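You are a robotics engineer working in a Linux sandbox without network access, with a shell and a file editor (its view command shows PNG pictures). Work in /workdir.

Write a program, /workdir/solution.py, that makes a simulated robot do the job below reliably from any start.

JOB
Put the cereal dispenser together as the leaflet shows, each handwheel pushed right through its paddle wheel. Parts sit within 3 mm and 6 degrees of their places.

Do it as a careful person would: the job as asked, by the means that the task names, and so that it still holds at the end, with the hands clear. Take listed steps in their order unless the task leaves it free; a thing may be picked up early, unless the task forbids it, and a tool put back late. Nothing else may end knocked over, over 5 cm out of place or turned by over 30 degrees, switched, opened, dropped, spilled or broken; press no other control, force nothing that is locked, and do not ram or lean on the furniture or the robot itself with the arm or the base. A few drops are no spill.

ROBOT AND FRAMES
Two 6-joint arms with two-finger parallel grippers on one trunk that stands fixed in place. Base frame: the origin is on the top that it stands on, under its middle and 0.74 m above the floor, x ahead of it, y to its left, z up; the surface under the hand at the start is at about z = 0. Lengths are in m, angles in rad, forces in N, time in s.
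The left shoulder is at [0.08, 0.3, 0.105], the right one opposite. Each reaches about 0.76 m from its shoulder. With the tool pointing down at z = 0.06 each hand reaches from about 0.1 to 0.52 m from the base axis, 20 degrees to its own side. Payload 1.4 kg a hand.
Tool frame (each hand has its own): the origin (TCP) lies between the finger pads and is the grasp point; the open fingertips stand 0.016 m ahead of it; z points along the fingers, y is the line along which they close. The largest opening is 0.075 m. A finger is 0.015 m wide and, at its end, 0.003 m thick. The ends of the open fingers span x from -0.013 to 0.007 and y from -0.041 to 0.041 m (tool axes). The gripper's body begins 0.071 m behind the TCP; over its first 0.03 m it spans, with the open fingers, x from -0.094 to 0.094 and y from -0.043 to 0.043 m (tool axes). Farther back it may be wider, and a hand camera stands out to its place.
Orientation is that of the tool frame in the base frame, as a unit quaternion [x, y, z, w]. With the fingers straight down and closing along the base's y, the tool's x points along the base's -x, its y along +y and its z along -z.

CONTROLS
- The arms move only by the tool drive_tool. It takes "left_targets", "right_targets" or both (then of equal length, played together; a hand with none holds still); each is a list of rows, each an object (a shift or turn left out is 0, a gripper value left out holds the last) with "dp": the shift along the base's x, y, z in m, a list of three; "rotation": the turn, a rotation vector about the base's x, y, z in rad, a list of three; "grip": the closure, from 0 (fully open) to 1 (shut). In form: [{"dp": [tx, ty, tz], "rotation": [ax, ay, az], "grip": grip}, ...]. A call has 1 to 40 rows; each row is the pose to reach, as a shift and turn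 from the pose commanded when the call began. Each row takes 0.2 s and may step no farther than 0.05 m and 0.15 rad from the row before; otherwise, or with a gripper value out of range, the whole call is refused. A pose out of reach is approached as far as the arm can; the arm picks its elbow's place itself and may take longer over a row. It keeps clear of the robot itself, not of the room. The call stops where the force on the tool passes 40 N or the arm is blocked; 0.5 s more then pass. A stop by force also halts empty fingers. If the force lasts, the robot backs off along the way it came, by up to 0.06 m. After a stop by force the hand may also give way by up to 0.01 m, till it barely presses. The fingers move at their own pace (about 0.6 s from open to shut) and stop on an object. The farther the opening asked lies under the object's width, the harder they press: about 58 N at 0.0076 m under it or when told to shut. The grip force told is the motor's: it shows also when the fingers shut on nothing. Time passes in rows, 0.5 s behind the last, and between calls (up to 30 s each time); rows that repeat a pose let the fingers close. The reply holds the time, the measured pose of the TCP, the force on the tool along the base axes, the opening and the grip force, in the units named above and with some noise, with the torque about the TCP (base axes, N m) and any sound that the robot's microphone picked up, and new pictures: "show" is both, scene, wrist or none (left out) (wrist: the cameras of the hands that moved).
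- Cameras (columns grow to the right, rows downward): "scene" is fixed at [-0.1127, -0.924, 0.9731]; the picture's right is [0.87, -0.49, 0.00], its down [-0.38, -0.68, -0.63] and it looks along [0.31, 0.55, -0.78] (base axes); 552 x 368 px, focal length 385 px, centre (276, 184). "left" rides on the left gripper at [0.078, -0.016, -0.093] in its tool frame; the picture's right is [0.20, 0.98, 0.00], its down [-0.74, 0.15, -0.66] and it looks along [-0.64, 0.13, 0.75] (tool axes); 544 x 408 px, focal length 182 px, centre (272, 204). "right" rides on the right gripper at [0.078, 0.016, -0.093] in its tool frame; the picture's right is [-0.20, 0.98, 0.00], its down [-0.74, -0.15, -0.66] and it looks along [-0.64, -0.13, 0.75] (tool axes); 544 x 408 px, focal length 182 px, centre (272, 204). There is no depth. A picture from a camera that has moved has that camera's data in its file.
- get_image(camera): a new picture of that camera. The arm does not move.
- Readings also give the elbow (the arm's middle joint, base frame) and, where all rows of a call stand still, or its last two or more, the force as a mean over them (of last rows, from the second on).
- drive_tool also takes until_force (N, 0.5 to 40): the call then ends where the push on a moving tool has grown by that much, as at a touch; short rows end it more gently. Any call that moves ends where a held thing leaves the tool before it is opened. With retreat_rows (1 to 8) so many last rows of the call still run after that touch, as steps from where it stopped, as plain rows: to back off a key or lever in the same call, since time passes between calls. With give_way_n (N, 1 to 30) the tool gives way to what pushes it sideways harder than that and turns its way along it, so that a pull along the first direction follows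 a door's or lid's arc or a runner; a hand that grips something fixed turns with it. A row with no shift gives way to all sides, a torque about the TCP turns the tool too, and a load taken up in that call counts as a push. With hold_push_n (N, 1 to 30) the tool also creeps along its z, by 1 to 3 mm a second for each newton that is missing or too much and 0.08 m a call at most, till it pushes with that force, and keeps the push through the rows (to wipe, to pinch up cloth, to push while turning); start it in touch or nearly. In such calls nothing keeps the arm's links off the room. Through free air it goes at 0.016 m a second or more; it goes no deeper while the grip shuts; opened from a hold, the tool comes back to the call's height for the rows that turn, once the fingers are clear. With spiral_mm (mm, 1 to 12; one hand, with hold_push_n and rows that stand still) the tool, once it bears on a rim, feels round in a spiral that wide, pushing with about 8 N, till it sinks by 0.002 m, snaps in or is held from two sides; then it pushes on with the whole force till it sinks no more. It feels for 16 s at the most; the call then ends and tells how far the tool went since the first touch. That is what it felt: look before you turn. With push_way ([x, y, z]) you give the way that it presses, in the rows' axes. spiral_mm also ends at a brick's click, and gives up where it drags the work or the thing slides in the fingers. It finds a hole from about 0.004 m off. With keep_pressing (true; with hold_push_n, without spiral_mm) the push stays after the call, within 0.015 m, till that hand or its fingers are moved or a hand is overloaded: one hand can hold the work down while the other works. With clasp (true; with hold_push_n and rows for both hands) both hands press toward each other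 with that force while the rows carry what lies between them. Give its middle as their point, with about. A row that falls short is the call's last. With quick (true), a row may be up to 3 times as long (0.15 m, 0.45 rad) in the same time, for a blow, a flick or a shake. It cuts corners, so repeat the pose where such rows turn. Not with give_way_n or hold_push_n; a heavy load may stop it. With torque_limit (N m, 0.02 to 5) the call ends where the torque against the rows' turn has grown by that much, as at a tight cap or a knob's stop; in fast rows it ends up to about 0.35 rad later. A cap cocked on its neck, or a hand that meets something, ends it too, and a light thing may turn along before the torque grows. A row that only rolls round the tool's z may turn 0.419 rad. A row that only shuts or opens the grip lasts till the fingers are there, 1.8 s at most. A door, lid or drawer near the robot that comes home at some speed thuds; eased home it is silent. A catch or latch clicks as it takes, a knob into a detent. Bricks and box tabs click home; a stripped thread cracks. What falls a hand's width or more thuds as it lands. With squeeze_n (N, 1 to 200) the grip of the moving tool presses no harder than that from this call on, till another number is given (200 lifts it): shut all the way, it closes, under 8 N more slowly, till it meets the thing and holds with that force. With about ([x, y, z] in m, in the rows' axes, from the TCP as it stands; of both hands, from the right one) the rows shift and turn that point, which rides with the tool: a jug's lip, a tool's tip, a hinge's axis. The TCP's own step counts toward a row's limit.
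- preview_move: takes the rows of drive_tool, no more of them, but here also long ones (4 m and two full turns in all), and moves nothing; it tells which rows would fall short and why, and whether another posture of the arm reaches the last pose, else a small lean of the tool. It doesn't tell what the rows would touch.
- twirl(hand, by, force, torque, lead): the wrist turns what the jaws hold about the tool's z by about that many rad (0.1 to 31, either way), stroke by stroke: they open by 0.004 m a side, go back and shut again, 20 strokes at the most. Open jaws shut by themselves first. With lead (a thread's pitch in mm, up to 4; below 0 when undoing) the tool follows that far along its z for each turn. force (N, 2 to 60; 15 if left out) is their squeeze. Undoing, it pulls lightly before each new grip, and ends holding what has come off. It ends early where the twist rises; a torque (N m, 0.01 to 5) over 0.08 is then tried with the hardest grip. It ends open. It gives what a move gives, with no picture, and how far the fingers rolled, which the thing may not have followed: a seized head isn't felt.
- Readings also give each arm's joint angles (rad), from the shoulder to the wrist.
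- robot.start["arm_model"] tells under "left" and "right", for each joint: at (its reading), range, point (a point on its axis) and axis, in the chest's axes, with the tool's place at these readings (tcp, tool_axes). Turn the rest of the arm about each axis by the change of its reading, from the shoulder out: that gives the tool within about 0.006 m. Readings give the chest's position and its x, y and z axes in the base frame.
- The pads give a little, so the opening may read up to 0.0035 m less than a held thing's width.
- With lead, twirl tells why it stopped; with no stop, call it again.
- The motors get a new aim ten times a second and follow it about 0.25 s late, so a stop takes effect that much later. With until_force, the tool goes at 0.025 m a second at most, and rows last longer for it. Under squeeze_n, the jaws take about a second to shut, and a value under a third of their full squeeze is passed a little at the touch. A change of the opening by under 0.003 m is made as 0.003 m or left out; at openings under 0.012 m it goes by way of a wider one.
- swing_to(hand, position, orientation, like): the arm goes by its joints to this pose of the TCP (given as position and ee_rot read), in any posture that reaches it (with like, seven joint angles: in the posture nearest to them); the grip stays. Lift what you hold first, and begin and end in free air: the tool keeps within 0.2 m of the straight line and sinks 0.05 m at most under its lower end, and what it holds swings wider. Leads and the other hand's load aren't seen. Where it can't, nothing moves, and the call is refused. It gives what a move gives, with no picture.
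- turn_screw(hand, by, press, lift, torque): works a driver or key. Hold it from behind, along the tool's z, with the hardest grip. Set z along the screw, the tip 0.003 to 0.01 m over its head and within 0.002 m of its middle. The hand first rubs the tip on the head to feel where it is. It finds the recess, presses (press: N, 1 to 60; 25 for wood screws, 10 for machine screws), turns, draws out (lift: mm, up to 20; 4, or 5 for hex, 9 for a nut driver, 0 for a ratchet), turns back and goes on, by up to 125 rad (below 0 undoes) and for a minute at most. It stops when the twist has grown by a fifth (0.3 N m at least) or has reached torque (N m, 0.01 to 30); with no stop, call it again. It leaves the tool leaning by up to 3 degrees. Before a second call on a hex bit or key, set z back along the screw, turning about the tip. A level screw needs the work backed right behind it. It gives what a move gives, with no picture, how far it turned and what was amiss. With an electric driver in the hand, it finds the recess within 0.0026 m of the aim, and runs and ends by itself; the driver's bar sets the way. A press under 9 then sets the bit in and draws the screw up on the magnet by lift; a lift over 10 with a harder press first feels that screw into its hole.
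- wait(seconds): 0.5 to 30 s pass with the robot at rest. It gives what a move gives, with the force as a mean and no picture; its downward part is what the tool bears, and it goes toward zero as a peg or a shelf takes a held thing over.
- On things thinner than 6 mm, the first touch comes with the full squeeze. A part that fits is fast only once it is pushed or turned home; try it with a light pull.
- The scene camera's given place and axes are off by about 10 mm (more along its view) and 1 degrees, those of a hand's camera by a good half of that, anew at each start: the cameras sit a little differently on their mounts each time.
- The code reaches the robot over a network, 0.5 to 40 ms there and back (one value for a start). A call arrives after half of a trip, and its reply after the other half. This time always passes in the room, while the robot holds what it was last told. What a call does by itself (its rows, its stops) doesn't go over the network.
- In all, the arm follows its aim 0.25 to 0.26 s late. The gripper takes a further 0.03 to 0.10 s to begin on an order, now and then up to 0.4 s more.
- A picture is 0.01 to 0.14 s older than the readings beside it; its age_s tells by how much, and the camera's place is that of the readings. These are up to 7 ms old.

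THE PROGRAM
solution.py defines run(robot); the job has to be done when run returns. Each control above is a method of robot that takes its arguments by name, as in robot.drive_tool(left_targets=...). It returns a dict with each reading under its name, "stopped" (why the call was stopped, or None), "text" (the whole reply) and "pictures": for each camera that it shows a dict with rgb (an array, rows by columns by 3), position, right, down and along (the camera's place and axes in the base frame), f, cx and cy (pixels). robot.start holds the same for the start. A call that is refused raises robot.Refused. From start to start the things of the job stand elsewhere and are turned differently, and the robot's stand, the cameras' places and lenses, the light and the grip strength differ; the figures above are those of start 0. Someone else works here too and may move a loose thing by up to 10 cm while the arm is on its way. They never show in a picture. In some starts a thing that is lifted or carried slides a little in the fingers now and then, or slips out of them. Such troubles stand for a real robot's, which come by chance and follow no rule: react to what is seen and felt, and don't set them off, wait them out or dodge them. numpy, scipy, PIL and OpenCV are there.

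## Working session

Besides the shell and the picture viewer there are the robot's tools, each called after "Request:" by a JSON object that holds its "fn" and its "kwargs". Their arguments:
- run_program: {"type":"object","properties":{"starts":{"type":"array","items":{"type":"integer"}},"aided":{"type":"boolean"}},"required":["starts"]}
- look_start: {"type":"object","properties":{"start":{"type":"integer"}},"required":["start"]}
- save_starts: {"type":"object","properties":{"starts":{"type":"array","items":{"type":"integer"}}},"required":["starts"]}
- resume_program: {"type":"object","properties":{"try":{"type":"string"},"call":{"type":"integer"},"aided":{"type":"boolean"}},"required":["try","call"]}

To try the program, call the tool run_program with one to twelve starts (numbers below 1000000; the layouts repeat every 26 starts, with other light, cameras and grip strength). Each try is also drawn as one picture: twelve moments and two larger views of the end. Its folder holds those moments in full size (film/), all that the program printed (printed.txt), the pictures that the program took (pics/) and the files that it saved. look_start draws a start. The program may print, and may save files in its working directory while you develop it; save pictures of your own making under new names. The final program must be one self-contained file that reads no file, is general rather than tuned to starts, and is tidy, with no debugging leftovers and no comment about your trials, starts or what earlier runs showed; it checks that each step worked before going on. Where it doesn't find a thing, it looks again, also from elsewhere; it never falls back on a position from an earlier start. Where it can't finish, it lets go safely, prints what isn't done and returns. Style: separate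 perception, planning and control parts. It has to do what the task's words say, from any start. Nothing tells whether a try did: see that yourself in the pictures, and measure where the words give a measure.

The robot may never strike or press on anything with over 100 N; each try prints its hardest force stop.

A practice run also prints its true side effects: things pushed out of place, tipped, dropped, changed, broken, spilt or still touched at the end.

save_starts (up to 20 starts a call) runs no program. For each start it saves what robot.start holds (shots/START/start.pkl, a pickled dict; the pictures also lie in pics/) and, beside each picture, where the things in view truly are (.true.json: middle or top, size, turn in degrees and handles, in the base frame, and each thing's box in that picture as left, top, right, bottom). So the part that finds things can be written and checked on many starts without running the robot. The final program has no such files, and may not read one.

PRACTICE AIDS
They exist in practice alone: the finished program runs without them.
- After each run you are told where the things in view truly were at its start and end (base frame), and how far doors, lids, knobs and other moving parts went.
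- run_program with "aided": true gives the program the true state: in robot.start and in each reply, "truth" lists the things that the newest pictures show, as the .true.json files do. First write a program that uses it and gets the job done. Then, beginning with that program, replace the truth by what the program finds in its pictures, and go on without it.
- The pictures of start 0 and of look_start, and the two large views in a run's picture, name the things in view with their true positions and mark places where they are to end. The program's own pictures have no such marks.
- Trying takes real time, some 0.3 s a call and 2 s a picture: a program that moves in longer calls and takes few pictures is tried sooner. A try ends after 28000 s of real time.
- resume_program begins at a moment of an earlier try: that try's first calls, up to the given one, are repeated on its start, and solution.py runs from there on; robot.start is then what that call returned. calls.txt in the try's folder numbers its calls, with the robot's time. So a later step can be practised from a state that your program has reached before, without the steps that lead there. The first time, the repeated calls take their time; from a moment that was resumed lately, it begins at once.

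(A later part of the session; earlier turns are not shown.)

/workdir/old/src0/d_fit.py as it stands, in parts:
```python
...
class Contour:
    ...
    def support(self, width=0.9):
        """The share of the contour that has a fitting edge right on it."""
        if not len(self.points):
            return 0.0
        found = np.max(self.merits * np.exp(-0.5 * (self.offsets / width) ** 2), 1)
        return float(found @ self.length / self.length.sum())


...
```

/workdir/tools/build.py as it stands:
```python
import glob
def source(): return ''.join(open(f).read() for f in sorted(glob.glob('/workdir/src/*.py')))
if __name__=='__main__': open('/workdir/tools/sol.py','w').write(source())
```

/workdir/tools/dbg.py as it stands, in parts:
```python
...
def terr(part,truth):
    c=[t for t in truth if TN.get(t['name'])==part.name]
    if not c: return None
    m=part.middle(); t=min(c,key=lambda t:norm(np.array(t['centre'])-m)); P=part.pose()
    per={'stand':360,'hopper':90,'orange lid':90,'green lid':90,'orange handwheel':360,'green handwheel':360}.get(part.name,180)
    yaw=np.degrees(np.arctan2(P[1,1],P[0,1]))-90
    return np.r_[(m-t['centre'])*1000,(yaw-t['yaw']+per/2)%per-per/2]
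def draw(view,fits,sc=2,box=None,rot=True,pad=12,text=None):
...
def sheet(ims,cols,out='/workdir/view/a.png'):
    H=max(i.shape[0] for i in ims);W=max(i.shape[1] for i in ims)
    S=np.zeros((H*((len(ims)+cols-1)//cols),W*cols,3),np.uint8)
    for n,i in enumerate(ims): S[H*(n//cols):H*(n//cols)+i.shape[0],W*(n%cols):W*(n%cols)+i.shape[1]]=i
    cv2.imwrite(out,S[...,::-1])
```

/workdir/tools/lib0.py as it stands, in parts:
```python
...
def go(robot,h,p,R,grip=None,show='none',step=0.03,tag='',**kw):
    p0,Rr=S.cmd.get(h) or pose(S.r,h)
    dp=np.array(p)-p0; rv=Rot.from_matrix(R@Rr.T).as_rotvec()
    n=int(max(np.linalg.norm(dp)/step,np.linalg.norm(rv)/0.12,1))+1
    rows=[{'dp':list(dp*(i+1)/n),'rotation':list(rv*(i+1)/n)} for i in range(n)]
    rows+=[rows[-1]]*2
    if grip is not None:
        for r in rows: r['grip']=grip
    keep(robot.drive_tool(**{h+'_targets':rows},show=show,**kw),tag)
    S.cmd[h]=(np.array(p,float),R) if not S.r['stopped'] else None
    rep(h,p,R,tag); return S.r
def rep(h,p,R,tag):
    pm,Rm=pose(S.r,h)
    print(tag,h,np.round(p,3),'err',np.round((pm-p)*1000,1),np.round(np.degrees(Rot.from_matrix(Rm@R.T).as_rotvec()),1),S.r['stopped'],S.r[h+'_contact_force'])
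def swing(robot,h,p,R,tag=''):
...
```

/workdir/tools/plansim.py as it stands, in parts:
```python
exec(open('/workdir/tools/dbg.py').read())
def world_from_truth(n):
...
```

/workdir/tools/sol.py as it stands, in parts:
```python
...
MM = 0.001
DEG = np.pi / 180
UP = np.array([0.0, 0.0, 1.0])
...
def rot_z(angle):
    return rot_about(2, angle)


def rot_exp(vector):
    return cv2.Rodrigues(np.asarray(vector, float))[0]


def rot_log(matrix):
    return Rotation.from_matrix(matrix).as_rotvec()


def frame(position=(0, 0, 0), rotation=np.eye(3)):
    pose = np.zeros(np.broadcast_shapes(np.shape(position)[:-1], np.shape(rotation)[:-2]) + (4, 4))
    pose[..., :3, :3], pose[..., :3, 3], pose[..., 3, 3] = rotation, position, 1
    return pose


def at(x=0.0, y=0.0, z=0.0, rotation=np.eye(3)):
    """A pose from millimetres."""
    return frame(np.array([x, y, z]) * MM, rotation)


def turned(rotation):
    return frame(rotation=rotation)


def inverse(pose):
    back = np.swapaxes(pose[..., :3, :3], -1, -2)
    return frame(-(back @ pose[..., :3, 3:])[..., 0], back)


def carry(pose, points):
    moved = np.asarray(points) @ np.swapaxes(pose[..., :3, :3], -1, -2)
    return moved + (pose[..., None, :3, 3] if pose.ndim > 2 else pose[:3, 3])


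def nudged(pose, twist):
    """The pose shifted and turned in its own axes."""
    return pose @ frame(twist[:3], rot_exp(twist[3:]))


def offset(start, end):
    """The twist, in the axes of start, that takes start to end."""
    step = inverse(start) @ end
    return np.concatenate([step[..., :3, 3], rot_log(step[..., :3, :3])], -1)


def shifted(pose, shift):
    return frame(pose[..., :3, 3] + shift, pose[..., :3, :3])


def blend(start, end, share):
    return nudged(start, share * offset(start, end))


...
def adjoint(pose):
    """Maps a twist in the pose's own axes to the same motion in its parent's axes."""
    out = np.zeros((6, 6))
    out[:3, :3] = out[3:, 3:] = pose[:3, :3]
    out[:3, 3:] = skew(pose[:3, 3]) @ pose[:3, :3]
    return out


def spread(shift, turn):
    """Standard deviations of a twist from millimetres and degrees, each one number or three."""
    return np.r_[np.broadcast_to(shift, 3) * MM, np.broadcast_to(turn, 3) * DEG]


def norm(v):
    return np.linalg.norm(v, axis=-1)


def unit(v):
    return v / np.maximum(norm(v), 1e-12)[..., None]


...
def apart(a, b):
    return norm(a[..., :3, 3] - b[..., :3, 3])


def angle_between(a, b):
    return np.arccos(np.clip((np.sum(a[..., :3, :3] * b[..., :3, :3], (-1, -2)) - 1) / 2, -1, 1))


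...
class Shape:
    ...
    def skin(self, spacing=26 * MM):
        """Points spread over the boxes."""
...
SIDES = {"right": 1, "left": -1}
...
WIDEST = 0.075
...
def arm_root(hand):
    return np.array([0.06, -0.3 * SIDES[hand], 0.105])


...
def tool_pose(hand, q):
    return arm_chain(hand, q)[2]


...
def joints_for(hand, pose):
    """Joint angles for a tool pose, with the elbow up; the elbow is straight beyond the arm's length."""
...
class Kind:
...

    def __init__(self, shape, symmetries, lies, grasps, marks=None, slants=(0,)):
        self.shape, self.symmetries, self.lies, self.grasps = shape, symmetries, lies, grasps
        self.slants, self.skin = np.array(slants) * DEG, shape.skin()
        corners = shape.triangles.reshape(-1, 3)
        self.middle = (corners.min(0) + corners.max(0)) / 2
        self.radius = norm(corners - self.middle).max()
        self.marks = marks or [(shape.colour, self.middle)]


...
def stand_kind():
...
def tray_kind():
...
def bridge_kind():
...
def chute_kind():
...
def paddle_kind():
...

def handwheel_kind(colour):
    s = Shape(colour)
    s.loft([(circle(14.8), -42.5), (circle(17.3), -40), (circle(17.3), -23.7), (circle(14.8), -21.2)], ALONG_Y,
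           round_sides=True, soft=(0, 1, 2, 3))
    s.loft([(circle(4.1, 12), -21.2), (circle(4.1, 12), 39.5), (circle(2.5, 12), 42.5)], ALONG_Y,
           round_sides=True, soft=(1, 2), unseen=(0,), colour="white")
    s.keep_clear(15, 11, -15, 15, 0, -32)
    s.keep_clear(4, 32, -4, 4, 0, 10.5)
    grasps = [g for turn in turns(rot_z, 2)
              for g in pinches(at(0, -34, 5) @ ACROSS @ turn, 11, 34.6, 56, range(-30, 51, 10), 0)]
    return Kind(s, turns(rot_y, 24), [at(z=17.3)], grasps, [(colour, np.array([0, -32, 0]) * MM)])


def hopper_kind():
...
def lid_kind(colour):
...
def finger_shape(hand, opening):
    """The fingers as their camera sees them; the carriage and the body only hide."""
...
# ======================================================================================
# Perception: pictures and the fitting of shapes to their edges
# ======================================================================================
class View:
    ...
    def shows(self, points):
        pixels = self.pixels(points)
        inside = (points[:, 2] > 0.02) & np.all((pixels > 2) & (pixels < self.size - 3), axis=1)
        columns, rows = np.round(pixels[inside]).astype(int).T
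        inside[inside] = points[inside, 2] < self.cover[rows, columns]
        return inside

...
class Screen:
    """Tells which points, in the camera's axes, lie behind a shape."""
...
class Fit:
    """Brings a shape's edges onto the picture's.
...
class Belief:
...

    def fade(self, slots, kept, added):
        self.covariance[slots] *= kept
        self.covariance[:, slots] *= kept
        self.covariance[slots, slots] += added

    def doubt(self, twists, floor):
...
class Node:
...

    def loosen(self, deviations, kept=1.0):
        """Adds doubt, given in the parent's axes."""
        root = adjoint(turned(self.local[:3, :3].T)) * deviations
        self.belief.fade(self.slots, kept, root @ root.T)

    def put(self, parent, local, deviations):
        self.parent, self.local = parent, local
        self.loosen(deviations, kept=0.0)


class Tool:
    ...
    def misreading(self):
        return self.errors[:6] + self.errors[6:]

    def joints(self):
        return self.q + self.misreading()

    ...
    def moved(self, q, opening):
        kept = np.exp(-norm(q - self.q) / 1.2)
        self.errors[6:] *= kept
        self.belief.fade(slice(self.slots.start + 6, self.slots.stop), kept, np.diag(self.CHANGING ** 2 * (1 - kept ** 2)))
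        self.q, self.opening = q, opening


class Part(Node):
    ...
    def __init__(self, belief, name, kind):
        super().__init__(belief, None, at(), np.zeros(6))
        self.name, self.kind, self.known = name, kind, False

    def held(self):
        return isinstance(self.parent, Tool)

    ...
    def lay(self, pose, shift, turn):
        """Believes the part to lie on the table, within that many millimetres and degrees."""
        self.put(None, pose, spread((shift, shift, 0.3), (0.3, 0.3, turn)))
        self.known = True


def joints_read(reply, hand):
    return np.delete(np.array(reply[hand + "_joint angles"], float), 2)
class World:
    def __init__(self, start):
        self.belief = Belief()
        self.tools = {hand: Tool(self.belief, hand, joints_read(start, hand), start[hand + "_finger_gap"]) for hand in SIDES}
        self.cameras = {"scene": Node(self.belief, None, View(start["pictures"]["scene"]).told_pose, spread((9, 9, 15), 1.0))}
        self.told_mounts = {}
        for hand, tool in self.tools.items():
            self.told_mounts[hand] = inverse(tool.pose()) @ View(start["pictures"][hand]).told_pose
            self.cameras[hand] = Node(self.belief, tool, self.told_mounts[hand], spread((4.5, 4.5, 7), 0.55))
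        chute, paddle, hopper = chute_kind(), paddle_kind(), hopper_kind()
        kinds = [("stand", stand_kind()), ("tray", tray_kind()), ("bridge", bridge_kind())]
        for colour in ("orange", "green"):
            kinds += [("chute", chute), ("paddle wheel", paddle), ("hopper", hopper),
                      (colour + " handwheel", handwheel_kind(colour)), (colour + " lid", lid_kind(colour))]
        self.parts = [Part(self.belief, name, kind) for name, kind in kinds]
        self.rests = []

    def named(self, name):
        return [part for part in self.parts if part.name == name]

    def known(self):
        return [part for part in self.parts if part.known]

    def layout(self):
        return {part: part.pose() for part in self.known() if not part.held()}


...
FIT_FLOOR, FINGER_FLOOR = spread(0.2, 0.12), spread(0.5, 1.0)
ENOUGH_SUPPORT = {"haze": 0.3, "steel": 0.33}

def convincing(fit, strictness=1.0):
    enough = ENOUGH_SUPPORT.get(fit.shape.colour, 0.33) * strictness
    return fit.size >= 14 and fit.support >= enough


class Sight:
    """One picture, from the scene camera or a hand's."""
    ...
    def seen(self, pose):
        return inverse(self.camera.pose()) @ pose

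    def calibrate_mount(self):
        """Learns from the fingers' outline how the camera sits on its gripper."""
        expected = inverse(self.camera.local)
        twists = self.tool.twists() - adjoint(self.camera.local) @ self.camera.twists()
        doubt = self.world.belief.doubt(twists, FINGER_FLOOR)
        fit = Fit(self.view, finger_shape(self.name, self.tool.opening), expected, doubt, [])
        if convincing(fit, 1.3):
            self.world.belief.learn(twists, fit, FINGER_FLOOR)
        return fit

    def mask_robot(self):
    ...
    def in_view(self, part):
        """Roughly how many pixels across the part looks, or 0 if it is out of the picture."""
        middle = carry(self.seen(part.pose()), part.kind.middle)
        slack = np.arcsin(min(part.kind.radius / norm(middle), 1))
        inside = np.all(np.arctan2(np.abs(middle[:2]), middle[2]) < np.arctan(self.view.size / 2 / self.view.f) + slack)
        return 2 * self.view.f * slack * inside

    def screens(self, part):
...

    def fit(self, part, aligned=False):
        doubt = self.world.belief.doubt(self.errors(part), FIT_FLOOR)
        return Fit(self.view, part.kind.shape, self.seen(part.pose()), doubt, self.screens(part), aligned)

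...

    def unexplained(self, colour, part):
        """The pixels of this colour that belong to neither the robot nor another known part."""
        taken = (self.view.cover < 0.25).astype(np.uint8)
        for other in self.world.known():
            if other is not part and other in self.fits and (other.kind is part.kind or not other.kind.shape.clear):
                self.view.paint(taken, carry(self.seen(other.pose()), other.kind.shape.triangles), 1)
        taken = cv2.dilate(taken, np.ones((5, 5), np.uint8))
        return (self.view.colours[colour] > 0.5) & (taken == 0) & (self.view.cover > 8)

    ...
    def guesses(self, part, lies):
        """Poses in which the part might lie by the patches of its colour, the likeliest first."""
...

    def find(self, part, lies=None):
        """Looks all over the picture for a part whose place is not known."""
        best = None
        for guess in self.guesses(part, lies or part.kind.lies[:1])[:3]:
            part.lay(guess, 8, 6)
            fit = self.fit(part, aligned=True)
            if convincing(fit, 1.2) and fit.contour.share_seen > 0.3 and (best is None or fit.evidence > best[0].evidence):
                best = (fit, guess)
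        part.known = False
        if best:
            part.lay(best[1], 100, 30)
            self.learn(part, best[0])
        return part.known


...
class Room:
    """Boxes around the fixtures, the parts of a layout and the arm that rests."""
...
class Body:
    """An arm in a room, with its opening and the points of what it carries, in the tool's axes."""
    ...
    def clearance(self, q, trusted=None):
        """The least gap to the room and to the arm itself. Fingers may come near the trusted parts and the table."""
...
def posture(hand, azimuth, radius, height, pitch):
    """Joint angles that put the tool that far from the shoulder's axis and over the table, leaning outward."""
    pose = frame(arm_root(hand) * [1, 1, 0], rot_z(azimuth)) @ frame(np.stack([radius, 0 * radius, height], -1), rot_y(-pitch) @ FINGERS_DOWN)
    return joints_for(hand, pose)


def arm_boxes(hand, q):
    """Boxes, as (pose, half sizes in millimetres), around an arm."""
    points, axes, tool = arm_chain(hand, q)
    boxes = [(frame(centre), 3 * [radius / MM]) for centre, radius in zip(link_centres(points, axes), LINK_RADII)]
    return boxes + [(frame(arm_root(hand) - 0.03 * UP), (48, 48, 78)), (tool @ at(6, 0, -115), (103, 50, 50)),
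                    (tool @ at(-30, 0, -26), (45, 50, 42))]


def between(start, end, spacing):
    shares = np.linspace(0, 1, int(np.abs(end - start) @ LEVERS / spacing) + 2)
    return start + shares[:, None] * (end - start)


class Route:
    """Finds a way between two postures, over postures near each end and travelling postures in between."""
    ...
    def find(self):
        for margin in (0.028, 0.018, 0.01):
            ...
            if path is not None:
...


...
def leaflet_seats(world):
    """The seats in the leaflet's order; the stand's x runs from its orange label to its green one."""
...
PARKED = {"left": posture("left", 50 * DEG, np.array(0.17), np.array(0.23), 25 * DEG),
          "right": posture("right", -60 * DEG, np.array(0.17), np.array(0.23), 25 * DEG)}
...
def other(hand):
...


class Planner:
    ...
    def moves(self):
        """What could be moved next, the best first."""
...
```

```bash
cd /workdir; export OMP_NUM_THREADS=1 OPENBLAS_NUM_THREADS=1
python3 - <<'E'
p='src/f_world.py'; s=open(p).read()
s=s.replace('''    def fade(self, slots, kept, added):
        self.covariance[slots] *= kept
        self.covariance[:, slots] *= kept
        self.covariance[slots, slots] += added
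''','''    def change(self, slots, mapping, added):
        self.covariance[slots] = mapping @ self.covariance[slots]
        self.covariance[:, slots] = self.covariance[:, slots] @ mapping.T
        self.covariance[slots, slots] += added
''')
s=s.replace('''    def loosen(self, deviations, kept=1.0):
        """Adds doubt, given in the parent's axes."""
        root = adjoint(turned(self.local[:3, :3].T)) * deviations
        self.belief.fade(self.slots, kept, root @ root.T)
''','''    def looseness(self, deviations):
        """The covariance of a doubt given in the parent's axes; what a tool holds turns about the fingers."""
        back = inverse(self.local)
        root = adjoint(back if isinstance(self.parent, Tool) else turned(back[:3, :3])) * deviations
        return root @ root.T

    def loosen(self, deviations, kept=1.0):
        self.belief.change(self.slots, kept * np.eye(6), self.looseness(deviations))
''')
s=s.replace('''        self.belief.fade(slice(self.slots.start + 6, self.slots.stop), kept, np.diag(self.CHANGING ** 2 * (1 - kept ** 2)))''','''        changing = slice(self.slots.start + 6, self.slots.stop)
        self.belief.change(changing, kept * np.eye(6), np.diag(self.CHANGING ** 2 * (1 - kept ** 2)))''')
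s=s.replace('''        self.name, self.kind, self.known = name, kind, False
''','''        self.name, self.kind, self.known, self.misses = name, kind, False, 0
''')
s=s.replace('''        self.known = True


def joints_read''','''        self.known, self.misses = True, 0

    def relabel(self, pose, wanted):
        """Takes that one of its alike orientations which brings the pose nearest to the wanted one."""
        symmetry = self.kind.symmetries[np.argmin(angle_between(pose @ self.kind.symmetries, wanted))]
        self.local = self.local @ symmetry
        self.belief.change(self.slots, adjoint(inverse(symmetry)), 0.0)

    def overlaps(self, other):
        points = carry(inverse(other.pose()) @ self.pose(), self.kind.skin)
        low, high = other.kind.skin.min(0) + 4 * MM, other.kind.skin.max(0) - 4 * MM
        return np.mean(np.all((points > low - [0, 0, 0.01]) & (points < high), 1)) > 0.12


def joints_read''')
s=s.replace('''    def named(self, name):''','''    def note(self, reply):
        for hand, tool in self.tools.items():
            tool.moved(joints_read(reply, hand), reply[hand + "_finger_gap"])

    def named(self, name):''')
open(p,'w').write(s)

p='src/g_sight.py'; s=open(p).read()
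s=s.replace('''        fit = Fit(self.view, finger_shape(self.name, self.tool.opening), expected, doubt, [])
''','''        held = [Screen(part.kind.shape, self.seen(part.pose())) for part in self.world.known() if part.parent is self.tool]
        fit = Fit(self.view, finger_shape(self.name, self.tool.opening), expected, doubt, held)
''')
a=s.index("    def fit(self, part, aligned=False):"); b=s.index("    def unexplained")
s=s[:a]+'''    def fit(self, part, stray=np.zeros(6), aligned=False):
        doubt = self.world.belief.doubt(self.errors(part), FIT_FLOOR) + part.looseness(stray)
        return Fit(self.view, part.kind.shape, self.seen(part.pose()), doubt, self.screens(part), aligned)

    def learn(self, part, fit):
        self.world.belief.learn(self.errors(part), fit, FIT_FLOOR)
        self.fits[part], part.misses = fit, 0

    def follow(self, part, watched):
        """Corrects the belief by where the part shows. A watched one, or one that fits badly, may have moved."""
        fit = self.fit(part)
        plain = fit.size > 40 and fit.contour.share_seen > 0.45
        if watched or (plain and not convincing(fit, 1.15)):
            for stray in STRAYS["held" if part.held() else "lying" if part.parent is None else "seated"]:
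                moved = self.fit(part, stray)
                if convincing(moved, 1.15) and moved.evidence > max(fit.evidence, 0) * 1.12 + 3:
                    part.loosen(stray)
                    fit = self.fit(part)
        if convincing(fit):
            self.learn(part, fit)
        elif plain:
            part.misses += 1
        return fit

'''+s[b:]
s=s.replace('''ENOUGH_SUPPORT =''','''STRAYS = {"held": [spread((3, 0.5, 3), (1.5, 5, 1.5)), spread((7, 1, 7), (4, 14, 4))],
          "lying": [spread((3, 3, 0.3), (0.3, 0.3, 3)), spread((10, 10, 0.3), (0.3, 0.3, 10))],
          "seated": [spread(2, 3), spread(6, 8)]}
ENOUGH_SUPPORT =''')
a=s.index("    def find(self, part")
s=s[:a]+'''    def find(self, part, lies):
        """Looks all over the picture for a part that is not where it was believed to be."""
        best, before = None, (part.parent, part.local, part.known, part.misses, self.world.belief.covariance.copy())
        others = [other for other in self.world.known() if other is not part and not other.held() and not other.misses]
        for guess in self.guesses(part, lies)[:2 + len(lies)]:
            part.lay(guess, 8, 6)
            if not any(part.overlaps(other) or other.overlaps(part) for other in others):
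                fit = self.fit(part, aligned=True)
                if convincing(fit, 1.2) and fit.contour.share_seen > 0.3 and (best is None or fit.evidence > best[0].evidence):
                    best = (fit, guess)
        part.parent, part.local, part.known, part.misses, self.world.belief.covariance = before
        if best:
            part.lay(best[1], 100, 30)
            self.learn(part, best[0])
        return best is not None


class Eyes:
    """Takes pictures and keeps the belief about the parts up to date."""

    def __init__(self, robot, world):
        self.robot, self.world = robot, world

    def look(self, camera, watched=()):
        return self.study(camera, self.robot.get_image(camera=camera)["pictures"][camera], watched)

    def study(self, camera, picture, watched=()):
        sight = Sight(self.world, camera, picture)
        if sight.tool:
            sight.calibrate_mount()
        sight.mask_robot()
        faint = lambda part: part.kind.shape.colour in ENOUGH_SUPPORT
        for part in sorted(self.world.known(), key=lambda part: (part in watched, faint(part), -sight.in_view(part))):
            if sight.in_view(part) > 15 and (sight.tool or not part.kind.shape.clear):
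                sight.follow(part, part in watched)
        for part in sorted(self.world.parts, key=faint):
            astray = part.known and part.misses and part.parent is None and part not in sight.fits
            if (astray or not part.known) and (sight.tool or not part.kind.shape.clear):
                if not sight.find(part, part.kind.lies[:1]) and part.misses > 1:
                    part.known = False
        return sight
'''
open(p,'w').write(s)
E
cat > src/m_control.py <<'E'


# ======================================================================================
# Control: moving an arm and its fingers
# ======================================================================================

DEAD_BAND = np.array([0.4, 0.85, 1.1, 1.25, 0.95, 0.85]) * DEG
TREMOR = np.array([0.6, 1.0, -1.1, 1.25, 0.95, 0.85]) * DEG
ROW_SHIFT, ROW_TURN, MOST_ROWS = 0.048, 0.145, 40


class Trouble(Exception):
    """Something is not as planned."""


def trembling(rows, tail):
    """Adds the small to and fro that frees the joints from their friction, dying away over the tail."""
    sizes = np.r_[np.full(len(rows), 1.7), np.linspace(2.0, 1.1, tail), 0]
    rows = np.concatenate([rows, np.repeat(rows[-1:], tail + 1, 0)])
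    return rows + (sizes * (-1) ** np.arange(len(rows)))[:, None] * TREMOR


def paced(q, durations):
    """Resamples postures so that each step lasts one row; the durations of the given steps are in rows."""
    clock = np.r_[0, np.cumsum(durations + 1e-9)]
    ticks = np.linspace(0, clock[-1], int(np.ceil(clock[-1])) + 1)[1:]
    return np.stack([np.interp(ticks, clock, joint) for joint in q.T], 1)


class Arm:
    """Drives one arm to true poses. Its aim is the posture last commanded, as the motors read it."""

    def __init__(self, robot, world, hand):
        self.robot, self.world, self.hand, self.tool = robot, world, hand, world.tools[hand]
        self.aim, self.reply = self.tool.q.copy(), robot.start

    def send(self, rows, grip=None, **options):
        base, poses = tool_pose(self.hand, self.aim), tool_pose(self.hand, rows)
        targets = [{"dp": (pose[:3, 3] - base[:3, 3]).tolist(), "rotation": rot_log(pose[:3, :3] @ base[:3, :3].T).tolist()}
                   for pose in poses]
        if grip is not None:
            targets[0]["grip"] = float(np.clip(1 - grip / WIDEST, 0, 1))
        self.reply = self.robot.drive_tool(**{self.hand + "_targets": targets}, **options)
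        self.world.note(self.reply)
        self.aim = self.tool.q.copy() if self.reply["stopped"] else rows[-1].copy()
        if self.reply["stopped"]:
            raise Trouble(f"the {self.hand} arm stopped: {self.reply['stopped']}")

    def drive(self, rows, grip=None):
        """Runs through postures, as the motors read them, with more rows where a step is too long."""
        steps = []
        for a, b in zip([self.aim, *rows], rows):
            poses = tool_pose(self.hand, np.array([a, b]))
            count = int(max(apart(*poses) / ROW_SHIFT, angle_between(*poses) / ROW_TURN)) + 1
            steps += list(np.linspace(a, b, count + 1)[1:])
        for chunk in np.array_split(np.array(steps), (len(steps) - 1) // MOST_ROWS + 1):
            self.send(chunk, grip)

    def relearn_aim(self, share):
        """In free air and after a tremor, the arm rests where it is aimed."""
        self.aim += share * (self.tool.q - self.aim)

    def travel(self, path, body, grip=None, settle=False):
        """Follows true postures, slower where little room is left and toward the ends."""
        q = np.concatenate([between(a, b, 0.006)[:-1] for a, b in zip(path, path[1:])] + [path[-1:]])
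        poses = tool_pose(self.hand, q)
        turns_by = angle_between(poses[1:], poses[:-1])
        strides = np.maximum(apart(poses[1:], poses[:-1]), 0.2 * turns_by)
        gone = np.cumsum(strides)
        speeds = np.minimum(np.clip(0.8 * body.clearance(q[1:]), 0.011, 0.04), 0.01 + 0.6 * np.minimum(gone, gone[-1] - gone))
        rows = paced(q, np.maximum(strides / speeds, np.maximum(turns_by, np.abs(np.diff(q, axis=0)).max(1)) / 0.125))
        lead = 0.8 * DEAD_BAND * np.tanh(np.diff(rows, axis=0, prepend=q[:1]) / 0.006)
        rows = rows - self.tool.misreading()
        self.drive(np.concatenate([rows + lead, trembling(rows[-1:], 7) if settle else rows[-1:] + lead[-1:]]), grip)
        self.aim = np.clip(self.aim, self.tool.q - 3 * DEAD_BAND, self.tool.q + 3 * DEAD_BAND)
        if settle:
            self.relearn_aim(0.7)

    def glide(self, targets, step=4 * MM, tail=8, free=True):
        """Moves the tool straight through true poses, freed from friction."""
        poses = [self.tool.pose()]
        for target in targets:
            start = poses[-1]
            count = int(max(apart(start, target), 0.12 * angle_between(start, target)) / step) + 1
            poses += [blend(start, target, share) for share in np.linspace(0, 1, count + 1)[1:]]
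        rows = joints_for(self.hand, np.array(poses[1:])) - self.tool.misreading()
        lead = 0.3 * DEAD_BAND * np.tanh(np.diff(rows, axis=0, prepend=self.tool.q[None]) / 0.006)
        lead[-1] = 0
        self.drive(trembling(rows + lead, tail))
        if free:
            self.relearn_aim(0.6)

    def relax(self):
        self.drive(self.tool.q[None])

    def grip(self, opening, squeeze=200):
        self.send(self.aim[None], opening, squeeze_n=squeeze)
E
cat > src/p_job.py <<'E'


# ======================================================================================
# The job: looking round, moving one part after the other, and checking each
# ======================================================================================

SURVEY = {"left": (-55, -10), "right": (65, 25, -25, -70)}


class Job:
    def __init__(self, robot):
        self.world = World(robot.start)
        self.eyes = Eyes(robot, self.world)
        self.arms = {hand: Arm(robot, self.world, hand) for hand in SIDES}
        self.planner = None
        for camera in ("scene", "left", "right"):
            self.eyes.study(camera, robot.start["pictures"][camera])

    def body(self, arm, opening=0.0):
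        """The arm, with what it holds, in the room as it is now."""
        idle = self.world.tools[other(arm.hand)]
        room = Room(self.world.layout(), self.world.rests + arm_boxes(idle.hand, idle.joints()))
        load = [carry(part.local, part.kind.skin) for part in self.world.known() if part.parent is arm.tool]
        return Body(arm.hand, room, max(opening, arm.tool.opening), *load)

    def route(self, arm, goal, body):
        path = Route(body, arm.tool.joints(), goal).find()
        if path is None:
            raise Trouble(f"the {arm.hand} arm finds no clear way")
        return path

    def go(self, arm, goal, grip=None, settle=False):
        body = self.body(arm, grip or 0.0)
        arm.travel(self.route(arm, goal, body), body, grip, settle)

    def park(self, arm):
        if np.abs(arm.tool.joints() - PARKED[arm.hand]).max() > 8 * DEG:
            self.go(arm, PARKED[arm.hand])

    def rise(self, arm):
        """Takes a hand straight up from where it starts, over everything that stands on the table."""
        start = arm.tool.pose()
        outward = unit((start[:3, 3] - arm_root(arm.hand)) * [1, 1, 0])
        pitched = rot_exp(np.cross(outward, UP) * 22 * DEG) @ start[:3, :3]
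        poses = np.array([start, shifted(start, 0.015 * UP), frame(start[:3, 3] + 0.1 * UP - 0.04 * outward, pitched)])
        arm.travel(joints_for(arm.hand, poses), self.body(arm))

    def survey(self):
        for arm in self.arms.values():
            self.rise(arm)
        for hand, azimuths in SURVEY.items():
            arm = self.arms[hand]
            for k, azimuth in enumerate(azimuths):
                self.go(arm, posture(hand, azimuth * DEG, np.array(0.17), np.array(0.205), 20 * DEG), WIDEST * (1 - k % 2 * 0.6))
                self.eyes.look(hand)
            self.park(arm)
        self.eyes.look("scene")
        self.world.rests = [(part.pose() @ at(0, 28, -7), (16, 7, 10)) for part in self.world.known() if "handwheel" in part.name]

    def confirm(self, arm, part, expected):
        """Makes sure that a part still lies where the plan has it."""
        sight = self.eyes.look(arm.hand, [part])
        if part.misses or not part.known:
            raise Trouble(f"the {part.name} is not where it was")
        part.relabel(part.pose(), expected)
        if apart(part.pose(), expected) > 0.012 or angle_between(part.pose(), expected) > 10 * DEG:
            raise Trouble(f"the {part.name} has moved")
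        return part in sight.fits

    def approach(self, arm, part, hold):
        """Brings the open hand over a part, with a look from a safe distance on the way."""
        relative = inverse(hold.place.pose) @ hold.tool
        hover = lambda: shifted(part.pose() @ relative, hold.back)
        body = self.body(arm, hold.grasp.opening)
        path = self.route(arm, joints_for(arm.hand, hover()), body)
        path = np.concatenate([between(a, b, 0.01)[:-1] for a, b in zip(path, path[1:])] + [path[-1:]])
        far = np.flatnonzero(apart(tool_pose(arm.hand, path), hover()) > 0.07)
        if len(far) and far[-1] > 0:
            arm.travel(path[:far[-1] + 1], body, hold.grasp.opening)
            self.confirm(arm, part, hold.place.pose)
        self.go(arm, joints_for(arm.hand, hover()), hold.grasp.opening, settle=True)
        for _ in range(3):
            if not self.confirm(arm, part, hold.place.pose):
                raise Trouble(f"the {part.name} does not show from above")
            if apart(arm.tool.pose(), hover()) < 6 * MM:
                break
            arm.glide([hover()])
        return hover(), part.pose() @ relative

    def take(self, arm, part, hold):
        hover, target = self.approach(arm, part, hold)
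        arm.glide([hover, target], step=5 * MM)
        if apart(arm.tool.pose(), target) > 1.5 * MM:
            arm.glide([target])
        arm.grip(0.0, part.kind.squeeze)
        if abs(arm.tool.opening + 1.5 * MM - hold.grasp.width) > 4 * MM:
            raise Trouble(f"the fingers did not close on the {part.name} as they should")
        variants = part.kind.symmetries @ hold.grasp.pose
        actual = inverse(part.pose()) @ arm.tool.pose()
        nominal = variants[np.argmin(angle_between(variants, actual) + 10 * apart(variants, actual))]
        grasp = nudged(nominal, offset(nominal, actual) * [1, 0, 1, 0, 1, 0])
        part.put(arm.tool, inverse(grasp), spread((2, 0.7, 2), (1.5, 3, 1.5)))

    def lift(self, arm, part, way):
        start = arm.tool.pose()
        arm.glide([shifted(start, way)], step=6 * MM, tail=2, free=False)
        self.watch_held(arm, part)

    def watch_held(self, arm, part, supports=()):
        part.loosen(spread((0.5, 0.2, 0.5), (0.3, 0.6, 0.3)))
        if part not in self.eyes.look(arm.hand, [part, *supports]).fits:
            raise Trouble(f"the {part.name} does not show in the fingers")

    def misfit(self, part, goal, way):
        """How far the leading end of a held part is off a goal: across the way at most, and along it."""
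        along = unit(way)
        heights = carry(goal, part.kind.skin) @ along
        leading = part.kind.skin[heights < heights.min() + 8 * MM]
        errors = carry(part.pose(), leading) - carry(goal, leading)
        return norm(errors - np.outer(errors @ along, along)).max(), np.mean(errors @ along)

    def insert(self, arm, part, seat):
        place = seat.place()
        goal = lambda gap: shifted(seat.pose(), gap * unit(seat.place().way))
        tool = lambda gap: goal(gap) @ inverse(part.local)
        self.go(arm, joints_for(arm.hand, tool(norm(seat.way))), settle=True)
        self.watch_held(arm, part, place.supports)
        ready = seat.depth + 3 * MM
        for _ in range(3):
            for _ in range(3):
                arm.glide([tool(ready)])
                if self.misfit(part, goal(ready), place.way)[0] < 0.8 * MM:
                    break
            self.watch_held(arm, part, place.supports)
            if self.misfit(part, goal(ready), place.way)[0] < 1.0 * MM:
                break
        for gap in sorted({max(seat.depth - 6 * MM, -1.5 * MM), -1.5 * MM}, reverse=True):
            arm.glide([tool(gap)], step=2 * MM, free=False)
            self.watch_held(arm, part, place.supports)
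            if self.misfit(part, goal(gap), place.way)[1] > 4 * MM:
                raise Trouble(f"the {part.name} does not go in")

    def set_down(self, arm, part, place):
        tool = lambda shift: shifted(place.pose, shift) @ inverse(part.local)
        self.go(arm, joints_for(arm.hand, tool(place.way)))
        self.watch_held(arm, part)
        arm.glide([tool(place.way / 3), tool(-1.5 * MM * UP)], tail=4, free=False)

    def release(self, arm, part, hold, seat):
        arm.relax()
        arm.grip(hold.grasp.release())
        if seat:
            part.put(seat.support.part, seat.local, spread(1.5, 2))
        else:
            lies = np.array(part.kind.lies)
            part.lay(level(part.pose(), part.kind), 5, 4)
        arm.glide([shifted(arm.tool.pose(), hold.back)], step=6 * MM, tail=2, free=False)
        self.eyes.look(arm.hand, [part])

    def carry_out(self, move):
        arm, part = self.arms[move.take.hand], move.part
        self.park(self.arms[other(arm.hand)])
        self.take(arm, part, move.take)
        self.lift(arm, part, move.take.place.way)
        part.relabel(move.put.tool @ part.local, move.put.place.pose)
        if move.seat:
            self.insert(arm, part, move.seat)
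        else:
            self.set_down(arm, part, move.put.place)
        self.release(arm, part, move.put, move.seat)


def level(pose, kind):
    """The resting pose nearest to a pose."""
    lies = np.concatenate([lie @ kind.symmetries for lie in kind.lies])
    lie = lies[np.argmax(lies[:, 2, :3] @ pose[2, :3])]
    turn = pose[:3, :3] @ lie[:3, :3].T
    flat = rot_z(np.arctan2(turn[1, 0] - turn[0, 1], turn[0, 0] + turn[1, 1]))
    return frame(np.r_[pose[:2, 3], lie[2, 3]], flat @ lie[:3, :3])
E
python3 - <<'E'
p='/workdir/src/d_parts.py'; s=open(p).read()
s=s.replace("marks=None, slants=(0,)):","marks=None, slants=(0,), squeeze=200):")
s=s.replace("self.slants, self.skin = np.array(slants) * DEG, shape.skin()","self.slants, self.squeeze, self.skin = np.array(slants) * DEG, squeeze, shape.skin()")
open(p,'w').write(s)
E
cat > tools/dev.py <<'E'
"""Dev harness: exec'd by solution.py. Logs calls, pictures and checkpoints."""
import os
os.environ['OMP_NUM_THREADS']='1'; os.environ['OPENBLAS_NUM_THREADS']='1'
import sys,pickle,time,json,io,types,copy
sys.path.insert(0,'/workdir/tools')
exec(open('/workdir/tools/dbg.py').read())
import sol
class Rec:
    def __init__(s,robot,n=0): s.r=robot; s.n=n; s.start=robot.start; s.Refused=robot.Refused; s.truth={}; s.t=0; s.last=None
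    def __getattr__(s,k):
        if k.startswith('__'): raise AttributeError(k)
        f=getattr(s.r,k)
        def g(**kw):
            r=f(**kw); s.n+=1; s.t=r.get('t',s.t); s.last=r
            if r.get('truth') and r.get('pictures'): s.T=r['truth']
            if k=='drive_tool':
                with open('moves.pkl','ab') as o: pickle.dump((s.n,kw,{a:b for a,b in r.items() if a not in('pictures','truth')}),o)
                if r['stopped'] or 'short' in r['text'] or 'sound' in r['text'].lower(): log('  TEXT',r['stopped'],[l for l in r['text'].split('\n') if not l.startswith(('left_','right_','chest','t:','truth','left joints','right joints'))][:3])
            return r
        return g
REC=None
def log(*a):
    with open('log.txt','a') as o: print('%3d %5.0f'%(REC.n,REC.t),*a,file=o)
class P(pickle.Pickler):
    def persistent_id(s,o):
        if isinstance(o,Rec): return 'robot'
        if isinstance(o,Kind): return 'kind:'+KN[id(o)]
KN={}
KINDS={}
def kinds():
    if not KINDS:
        KINDS.update({'stand':stand_kind(),'tray':tray_kind(),'bridge':bridge_kind(),'chute':chute_kind(),'paddle wheel':paddle_kind(),'hopper':hopper_kind()})
        for c in('orange','green'): KINDS[c+' handwheel']=handwheel_kind(c); KINDS[c+' lid']=lid_kind(c)
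    return KINDS
class U(pickle.Unpickler):
    def persistent_load(s,p): return REC if p=='robot' else kinds()[p[5:]]
def dumps(o,world):
    KN.update({id(p.kind):p.name for p in world.parts}); b=io.BytesIO(); P(b).dump(o); return b.getvalue()
def loads(b): return U(io.BytesIO(b)).load()
def checkpoint(job,tag=''):
    job.arms and [setattr(a,'reply',{k:v for k,v in a.reply.items() if k not in('pictures',)}) for a in job.arms.values()]
    open('cp_%d.pkl'%REC.n,'wb').write(dumps(job,job.world)); log('CHECKPOINT',tag)
def short(p): return ''.join(w[:2] for w in p.name.split())
def hook():
    study=Eyes.study
    def study2(self,camera,picture,watched=()):
        T=getattr(REC,'T',None) if REC.n else REC.start.get('truth')
        with open('look_%d_%s.pkl'%(REC.n,camera),'wb') as o: o.write(dumps((self.world,camera,picture,list(watched),T),self.world))
        t=time.time(); tried={}; fol=Sight.follow
        def fol2(s,part,w):
            f=fol(s,part,w); tried[part]=f; return f
        Sight.follow=fol2
        try: s=study(self,camera,picture,watched)
        finally: Sight.follow=fol
        out=''
        for p in self.world.parts:
            f=s.fits.get(p) or tried.get(p)
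            if f is not None and (p in watched or f is not tried.get(p) or (p not in s.fits and p.misses)):
                out+=' %s%s %.2f/%d'%('!' if p not in s.fits else '+' if f is not tried.get(p) else '',short(p),f.support,f.size)
                if T and p in watched[:2] and p.known: out+=str(terr(p,T)).replace(' ','_').replace('__','_').replace('__','_') if 0 else ''
        log(' look',camera,'%.1fs'%(time.time()-t),out)
        return s
    Eyes.study=study2
    glide=Arm.glide
    def glide2(self,targets,*a,**k):
        glide(self,targets,*a,**k); e=offset(targets[-1],self.tool.pose()); R=targets[-1][:3,:3]
        log('  glide err',R@e[:3]/MM,R@e[3:]/DEG,'F',self.reply[self.hand+'_contact_force'])
    Arm.glide=glide2
    grip=Arm.grip
    def grip2(self,*a,**k):
        grip(self,*a,**k); log('  grip',a,self.tool.opening,self.reply[self.hand+'_grip_force'])
    Arm.grip=grip2
    mis=Job.misfit
    def mis2(self,part,goal,way):
        r=mis(self,part,goal,way); e=offset(goal,part.pose()); log('   misfit %.1f %.1f'%(r[0]/MM,r[1]/MM),e[:3]/MM,e[3:]/DEG); return r
    Job.misfit=mis2
    co=Job.carry_out
    def co2(self,m):
        log('MOVE',m.part.name,m.take.hand,'%.1f'%m.cost,'seat' if m.seat else m.put.place.pose[:2,3],joints_for(m.take.hand,m.take.tool).round(2)/DEG//1,joints_for(m.put.hand,m.put.tool).round(2)/DEG//1)
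        return co(self,m)
    Job.carry_out=co2
def begin(robot,resume=None):
    """Returns (job or None)."""
    global REC
    hook()
    if resume:
        run_,n=resume; REC=Rec(robot,n); job=loads(open('/workdir/runs/%s/cp_%d.pkl'%(run_,n),'rb').read())
        if job.planner:
            old=job.planner.seats; new=leaflet_seats(job.world)
            for a,b in zip(old,new): a.local,a.way,a.depth=b.local,b.way,b.depth
        return job
    REC=Rec(robot); return None
E
cat > solution.py <<'E'
exec(open('/workdir/tools/dev.py').read())
def run(robot):
    begin(robot); job=Job(REC); job.survey()
    log('known',[short(p) for p in job.world.known()])
    for p in job.world.known(): log(p.name,terr(p,REC.start['truth']+REC.T))
    job.planner=Planner(job.world)
    for k in range(3):
        checkpoint(job)
        m=next(job.planner.moves())
        try: job.carry_out(m)
        except Trouble as t: log('TROUBLE',t); break
    checkpoint(job)
E
python3 tools/build.py; python3 -c "import sys; sys.path.insert(0,'tools'); import sol"; python3 tools/plansim.py 1
```

```text
1 st(0.26,-0.20) 0s:  trR0.9 br>(0.10,0.12)L8.8 brR2.7 chL1.0 chR0.5 pawhR3.4 pawhR1.6 orhaR1.5 grhaR4.9! hoL1.5 hoR2.2 orliR4.3 grliR4.1
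```

Request:
{"fn": "run_program", "kwargs": {"starts": [1], "aided": true}}

```text
start 1: the program ran to its end; ended at 76 s after 40 calls; force stops 0; side effects: cd tray is still touched; picture: runs/012_start1/film.png
truly, at the start (base frame, m): dispenser stand middle [0.255, -0.199, 0.065], turned -81.0 degrees; crumb tray middle [0.265, -0.661, 0.01], turned -3.0 degrees; dispenser bridge middle [0.281, 0.29, 0.006], turned -19.0 degrees; dispenser chute middle [0.133, 0.01, 0.033], turned -100.0 degrees; paddle wheel middle [0.296, 0.053, 0.019], turned -99.0 degrees; orange handwheel middle [0.217, 0.162, 0.017], turned -90.0 degrees; cereal hopper middle [0.394, 0.025, 0.065], turned -87.0 degrees; orange hopper lid middle [0.33, 0.142, 0.016], turned -90.0 degrees; dispenser chute middle [0.166, -0.41, 0.033], turned -77.0 degrees; paddle wheel middle [0.135, -0.484, 0.019], turned -95.0 degrees; green handwheel middle [0.217, -0.562, 0.017], turned -90.0 degrees; cereal hopper middle [0.431, -0.319, 0.065], turned -114.0 degrees; green hopper lid middle [0.403, -0.465, 0.016], turned -101.0 degrees; dispenser leaflet middle [0.584, 0.126, 0.133], turned -93.0 degrees
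truly, at the end (base frame, m): dispenser stand middle [0.255, -0.199, 0.065], turned -81.0 degrees; crumb tray middle [0.254, -0.2, 0.031], turned 99.0 degrees; dispenser bridge middle [0.281, 0.29, 0.006], turned -19.0 degrees; dispenser chute middle [0.133, 0.01, 0.033], turned -100.0 degrees; paddle wheel middle [0.296, 0.053, 0.019], turned -99.0 degrees; orange handwheel middle [0.217, 0.162, 0.017], turned -90.0 degrees; cereal hopper middle [0.394, 0.025, 0.065], turned -87.0 degrees; orange hopper lid middle [0.33, 0.142, 0.016], turned -90.0 degrees; dispenser chute middle [0.166, -0.41, 0.033], turned -77.0 degrees; paddle wheel middle [0.135, -0.484, 0.019], turned -95.0 degrees; green handwheel middle [0.217, -0.562, 0.017], turned -90.0 degrees; cereal hopper middle [0.491, -0.141, 0.048], turned -97.0 degrees; green hopper lid middle [0.403, -0.465, 0.016], turned -101.0 degrees
```

```bash
cd /workdir; cat runs/012_start1/log.txt | cut -c1-220
```

```text
  0     0  look scene 0.8s  +st 0.48/177 +tr 0.76/70 +ch 0.58/49 +pawh 0.47/55 +orli 0.64/50 +pawh 0.42/44 +grha 0.71/14
  0     0  look left 0.8s  +ho 0.43/355 +ho 0.47/212
  0     0  look right 0.4s  +ch 0.61/278
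  4     9  look left 0.5s  +br 0.66/334 +orha 0.64/62
  6    12  look left 0.1s 
  9    19  look right 0.5s  !ho 0.18/93
 11    22  look right 0.6s  +ho 0.53/193 +grli 0.59/146
 13    24  look right 0.1s 
 15    27  look right 0.1s 
 17    28  look scene 0.1s 
 17    28 known ['st', 'tr', 'br', 'ch', 'pawh', 'ho', 'orha', 'orli', 'ch', 'pawh', 'ho', 'grha', 'grli']
 17    28 stand [16.85  6.8  -0.1   1.55]
 17    28 tray [31.05  5.02 -0.97  1.15]
 17    28 bridge [1.61 9.59 0.16 1.57]
 17    28 chute [10.21  2.51  0.2   1.91]
 17    28 paddle wheel [25.79  2.93 -0.17  1.17]
 17    28 hopper [ 96.01 151.57  -0.15  -4.8 ]
 17    28 orange handwheel [6.11 6.71 0.32 1.87]
 17    28 orange lid [ 7.14 10.42 -0.23  1.99]
 17    28 chute [ 23.29   3.95   0.47 -88.21]
 17    28 paddle wheel [ 9.87  8.64 -0.54  1.94]
 17    28 hopper [10.87 11.82 -0.01  2.49]
 17    28 green handwheel [28.25  0.87  0.13  1.44]
 17    28 green lid [25.25 10.58 -0.54  1.42]
 17    28 CHECKPOINT 
 17    28 MOVE tray right 0.9 seat [-53.  29.  88.  54.  82. -50.] [ 33. -14. 135.  53.  80. -68.]
 19    31  look right 0.1s  tr 0.51/198
 21    34  look right 0.1s  tr 0.48/337
 22    38   glide err [0.75 0.12 4.44] [-0.52 -0.23  0.36] F [-2.4, 4.2, -0.7]
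 23    41   glide err [ 0.46 -0.25  0.54] [-0.22 -0.15  0.25] F [0.1, -0.3, 0.7]
 24    42   grip (0.0, 200) 0.0024 49.5
 25    44   glide err [ -0.93   1.74 -10.36] [ 1.    0.49 -0.05] F [-0.6, 0.5, -1.9]
 26    44  look right 0.1s  tr 0.59/299
 28    53  look right 0.2s  st 0.38/204 tr 0.62/298
 29    56   glide err [0.68 0.64 0.06] [ 0.1   0.26 -0.12] F [0.2, 1.3, -0.2]
 29    56    misfit 1.1 -0.1 [-0.49  0.68 -0.1 ] [-0.24  0.15 -0.12]
 30    59   glide err [ 0.35  0.75 -0.77] [0.07 0.1  0.04] F [0.8, 0.4, 0.9]
 30    59    misfit 0.9 -0.8 [-0.74  0.44 -0.83] [-0.09  0.09  0.04]
 31    61   glide err [ 0.47  0.65 -0.23] [ 0.16 -0.01 -0.18] F [-0.2, 0.8, -0.3]
 31    61    misfit 1.1 -0.2 [-0.49  0.6  -0.2 ] [ 0.04  0.15 -0.18]
 32    61  look right 0.5s  st 0.36/234 tr 0.59/296 !ho 0.10/76
 32    61    misfit 1.6 -0.0 [ 1.03 -1.02 -0.03] [-0.16  0.29 -0.1 ]
 33    64   glide err [-1.05  0.66 -0.61] [0.04 0.13 0.17] F [0.9, 0.1, -0.5]
 33    64    misfit 1.7 -0.7 [-0.99 -0.97 -0.7 ] [-0.12  0.06  0.17]
 34    67   glide err [-0.45 -0.13 -0.25] [ 0.1   0.04 -0.11] F [-0.9, -0.3, -1.2]
 34    67    misfit 0.7 -0.3 [ 0.08 -0.47 -0.26] [-0.02  0.11 -0.11]
 35    67  look right 0.6s  st 0.38/228 tr 0.59/295 !ho 0.09/76
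 35    67    misfit 2.6 -0.1 [ 1.8  -1.52 -0.09] [-0.23  0.15 -0.14]
 36    70   glide err [-0.98  0.17 -0.36] [-0.03  0.21  0.24] F [-0.5, -0.5, -0.8]
 36    70    misfit 1.6 -0.5 [-0.51 -1.03 -0.51] [-0.22  0.01  0.24]
 37    72   glide err [-0.16 -0.13  0.14] [-0.07  0.08  0.01] F [0.8, -0.1, -0.5]
 37    72    misfit 0.3 0.1 [ 0.11 -0.21  0.08] [-0.09 -0.05  0.01]
 38    72  look right 0.5s  st 0.38/237 tr 0.57/297
 38    72    misfit 2.4 0.2 [ 2.06 -0.44  0.17] [ 0.02 -0.09 -0.26]
 39    76   glide err [ 0.87 -0.65  5.76] [-0.1  -0.3  -0.32] F [-1.4, 1.8, 5.0]
 40    76  look right 0.5s  st 0.37/234 tr 0.57/297
 40    76    misfit 2.7 6.1 [ 2.46 -0.52  6.09] [ 0.27 -0.53 -0.21]
 40    76 TROUBLE the tray does not go in
 40    76 CHECKPOINT 
```

View /workdir/runs/012_start1/film.png

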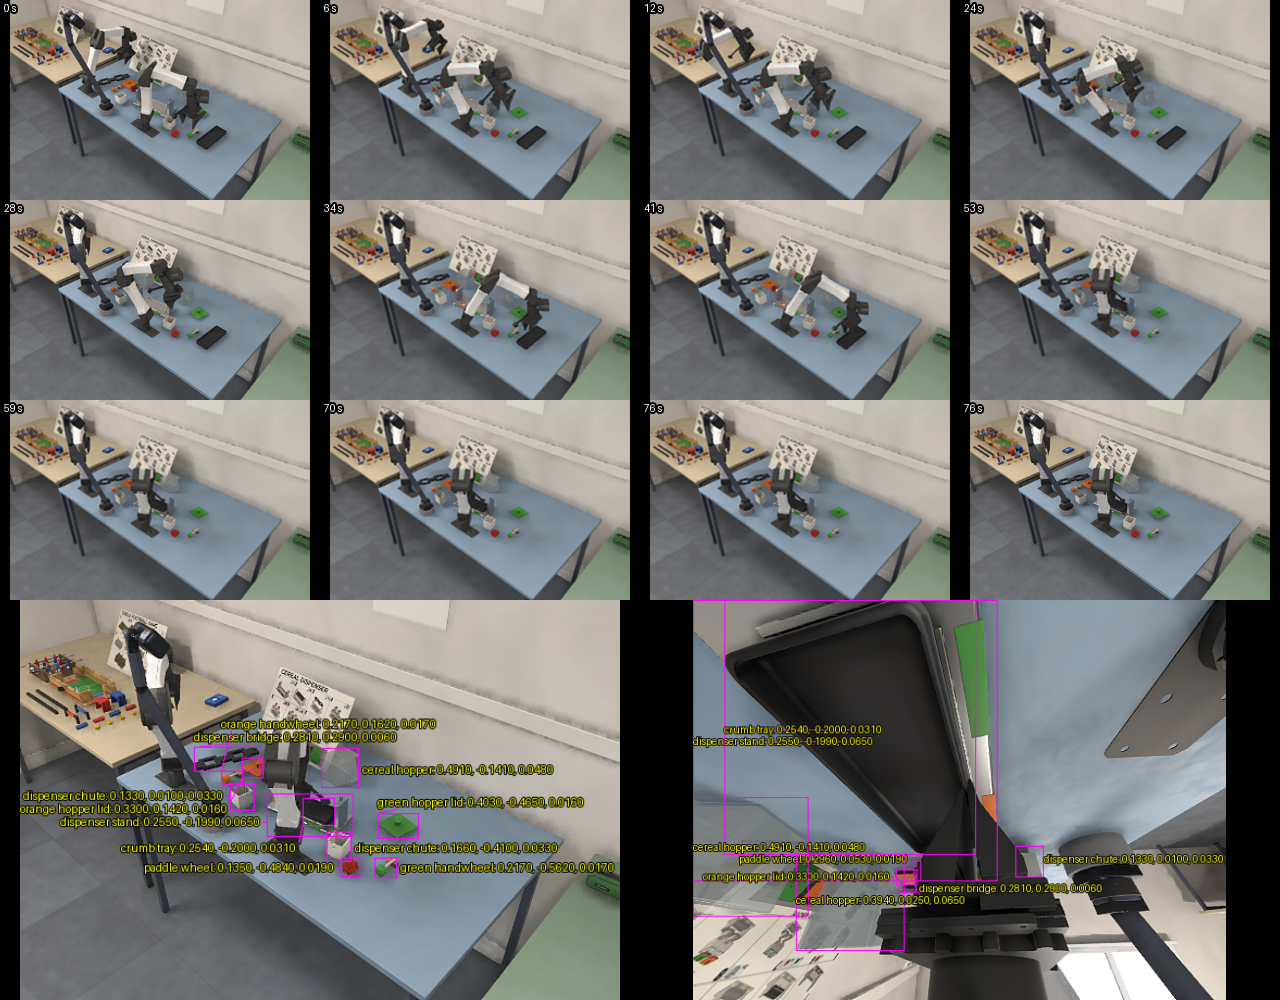

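```bash
cd /workdir; export OMP_NUM_THREADS=1 OPENBLAS_NUM_THREADS=1
cat > tools/re.py.txt <<'E'
E
rm tools/re.py.txt
cat > tools/relook.py <<'E'
"""relook.py run n[,n..] [scale] [box] : redo looks offline and draw them"""
exec(open('/workdir/tools/dev.py').read())
def load(run,n):
    f=glob.glob(f'/workdir/runs/{run}/look_{n}_*.pkl')[-1] if str(n).isdigit() else f'/workdir/runs/{run}/look_{n}.pkl'
    return loads(open(f,'rb').read())
def redo(run,n):
    W,cam,pic,watched,T=load(run,n); tried={}; fol=Sight.follow
    def fol2(s,part,w):
        f=fol(s,part,w); tried[part]=f; return f
    Sight.follow=fol2; s=Eyes(None,W).study(cam,pic,watched); Sight.follow=fol
    tried.update(s.fits); return W,s,tried,watched,T
if __name__=='__main__':
    run=glob.glob('/workdir/runs/%s*'%sys.argv[1])[0].split('/')[-1]; ims=[]
    sc=float(sys.argv[3]) if len(sys.argv)>3 else 1
    box=None if len(sys.argv)<5 else 'fit' if sys.argv[4]=='fit' else [int(v) for v in sys.argv[4].split(',')]
    for n in sys.argv[2].split(','):
        W,s,tried,watched,T=redo(run,n)
        print(n,' '.join('%s%s %.2f/%d'%('' if p in s.fits else '!',short(p),f.support,f.size) for p,f in tried.items() if f.size))
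        fs=[f for p,f in tried.items() if box!='fit' or p is watched[0]]
        ims.append(draw(s.view,fs if not os.environ.get('RAW') or box=='fit' else [],sc,box,text=n))
    sheet(ims,int(os.environ.get('COLS',min(len(ims),3 if sc!=1 else 2))))
E
python3 tools/relook.py 012 38 2.2
```

```text
38 !br 0.16/17 ch 0.38/18 !orli 0.19/29 !pawh 0.15/11 ho 0.47/117 tr 0.57/297 st 0.38/237
```

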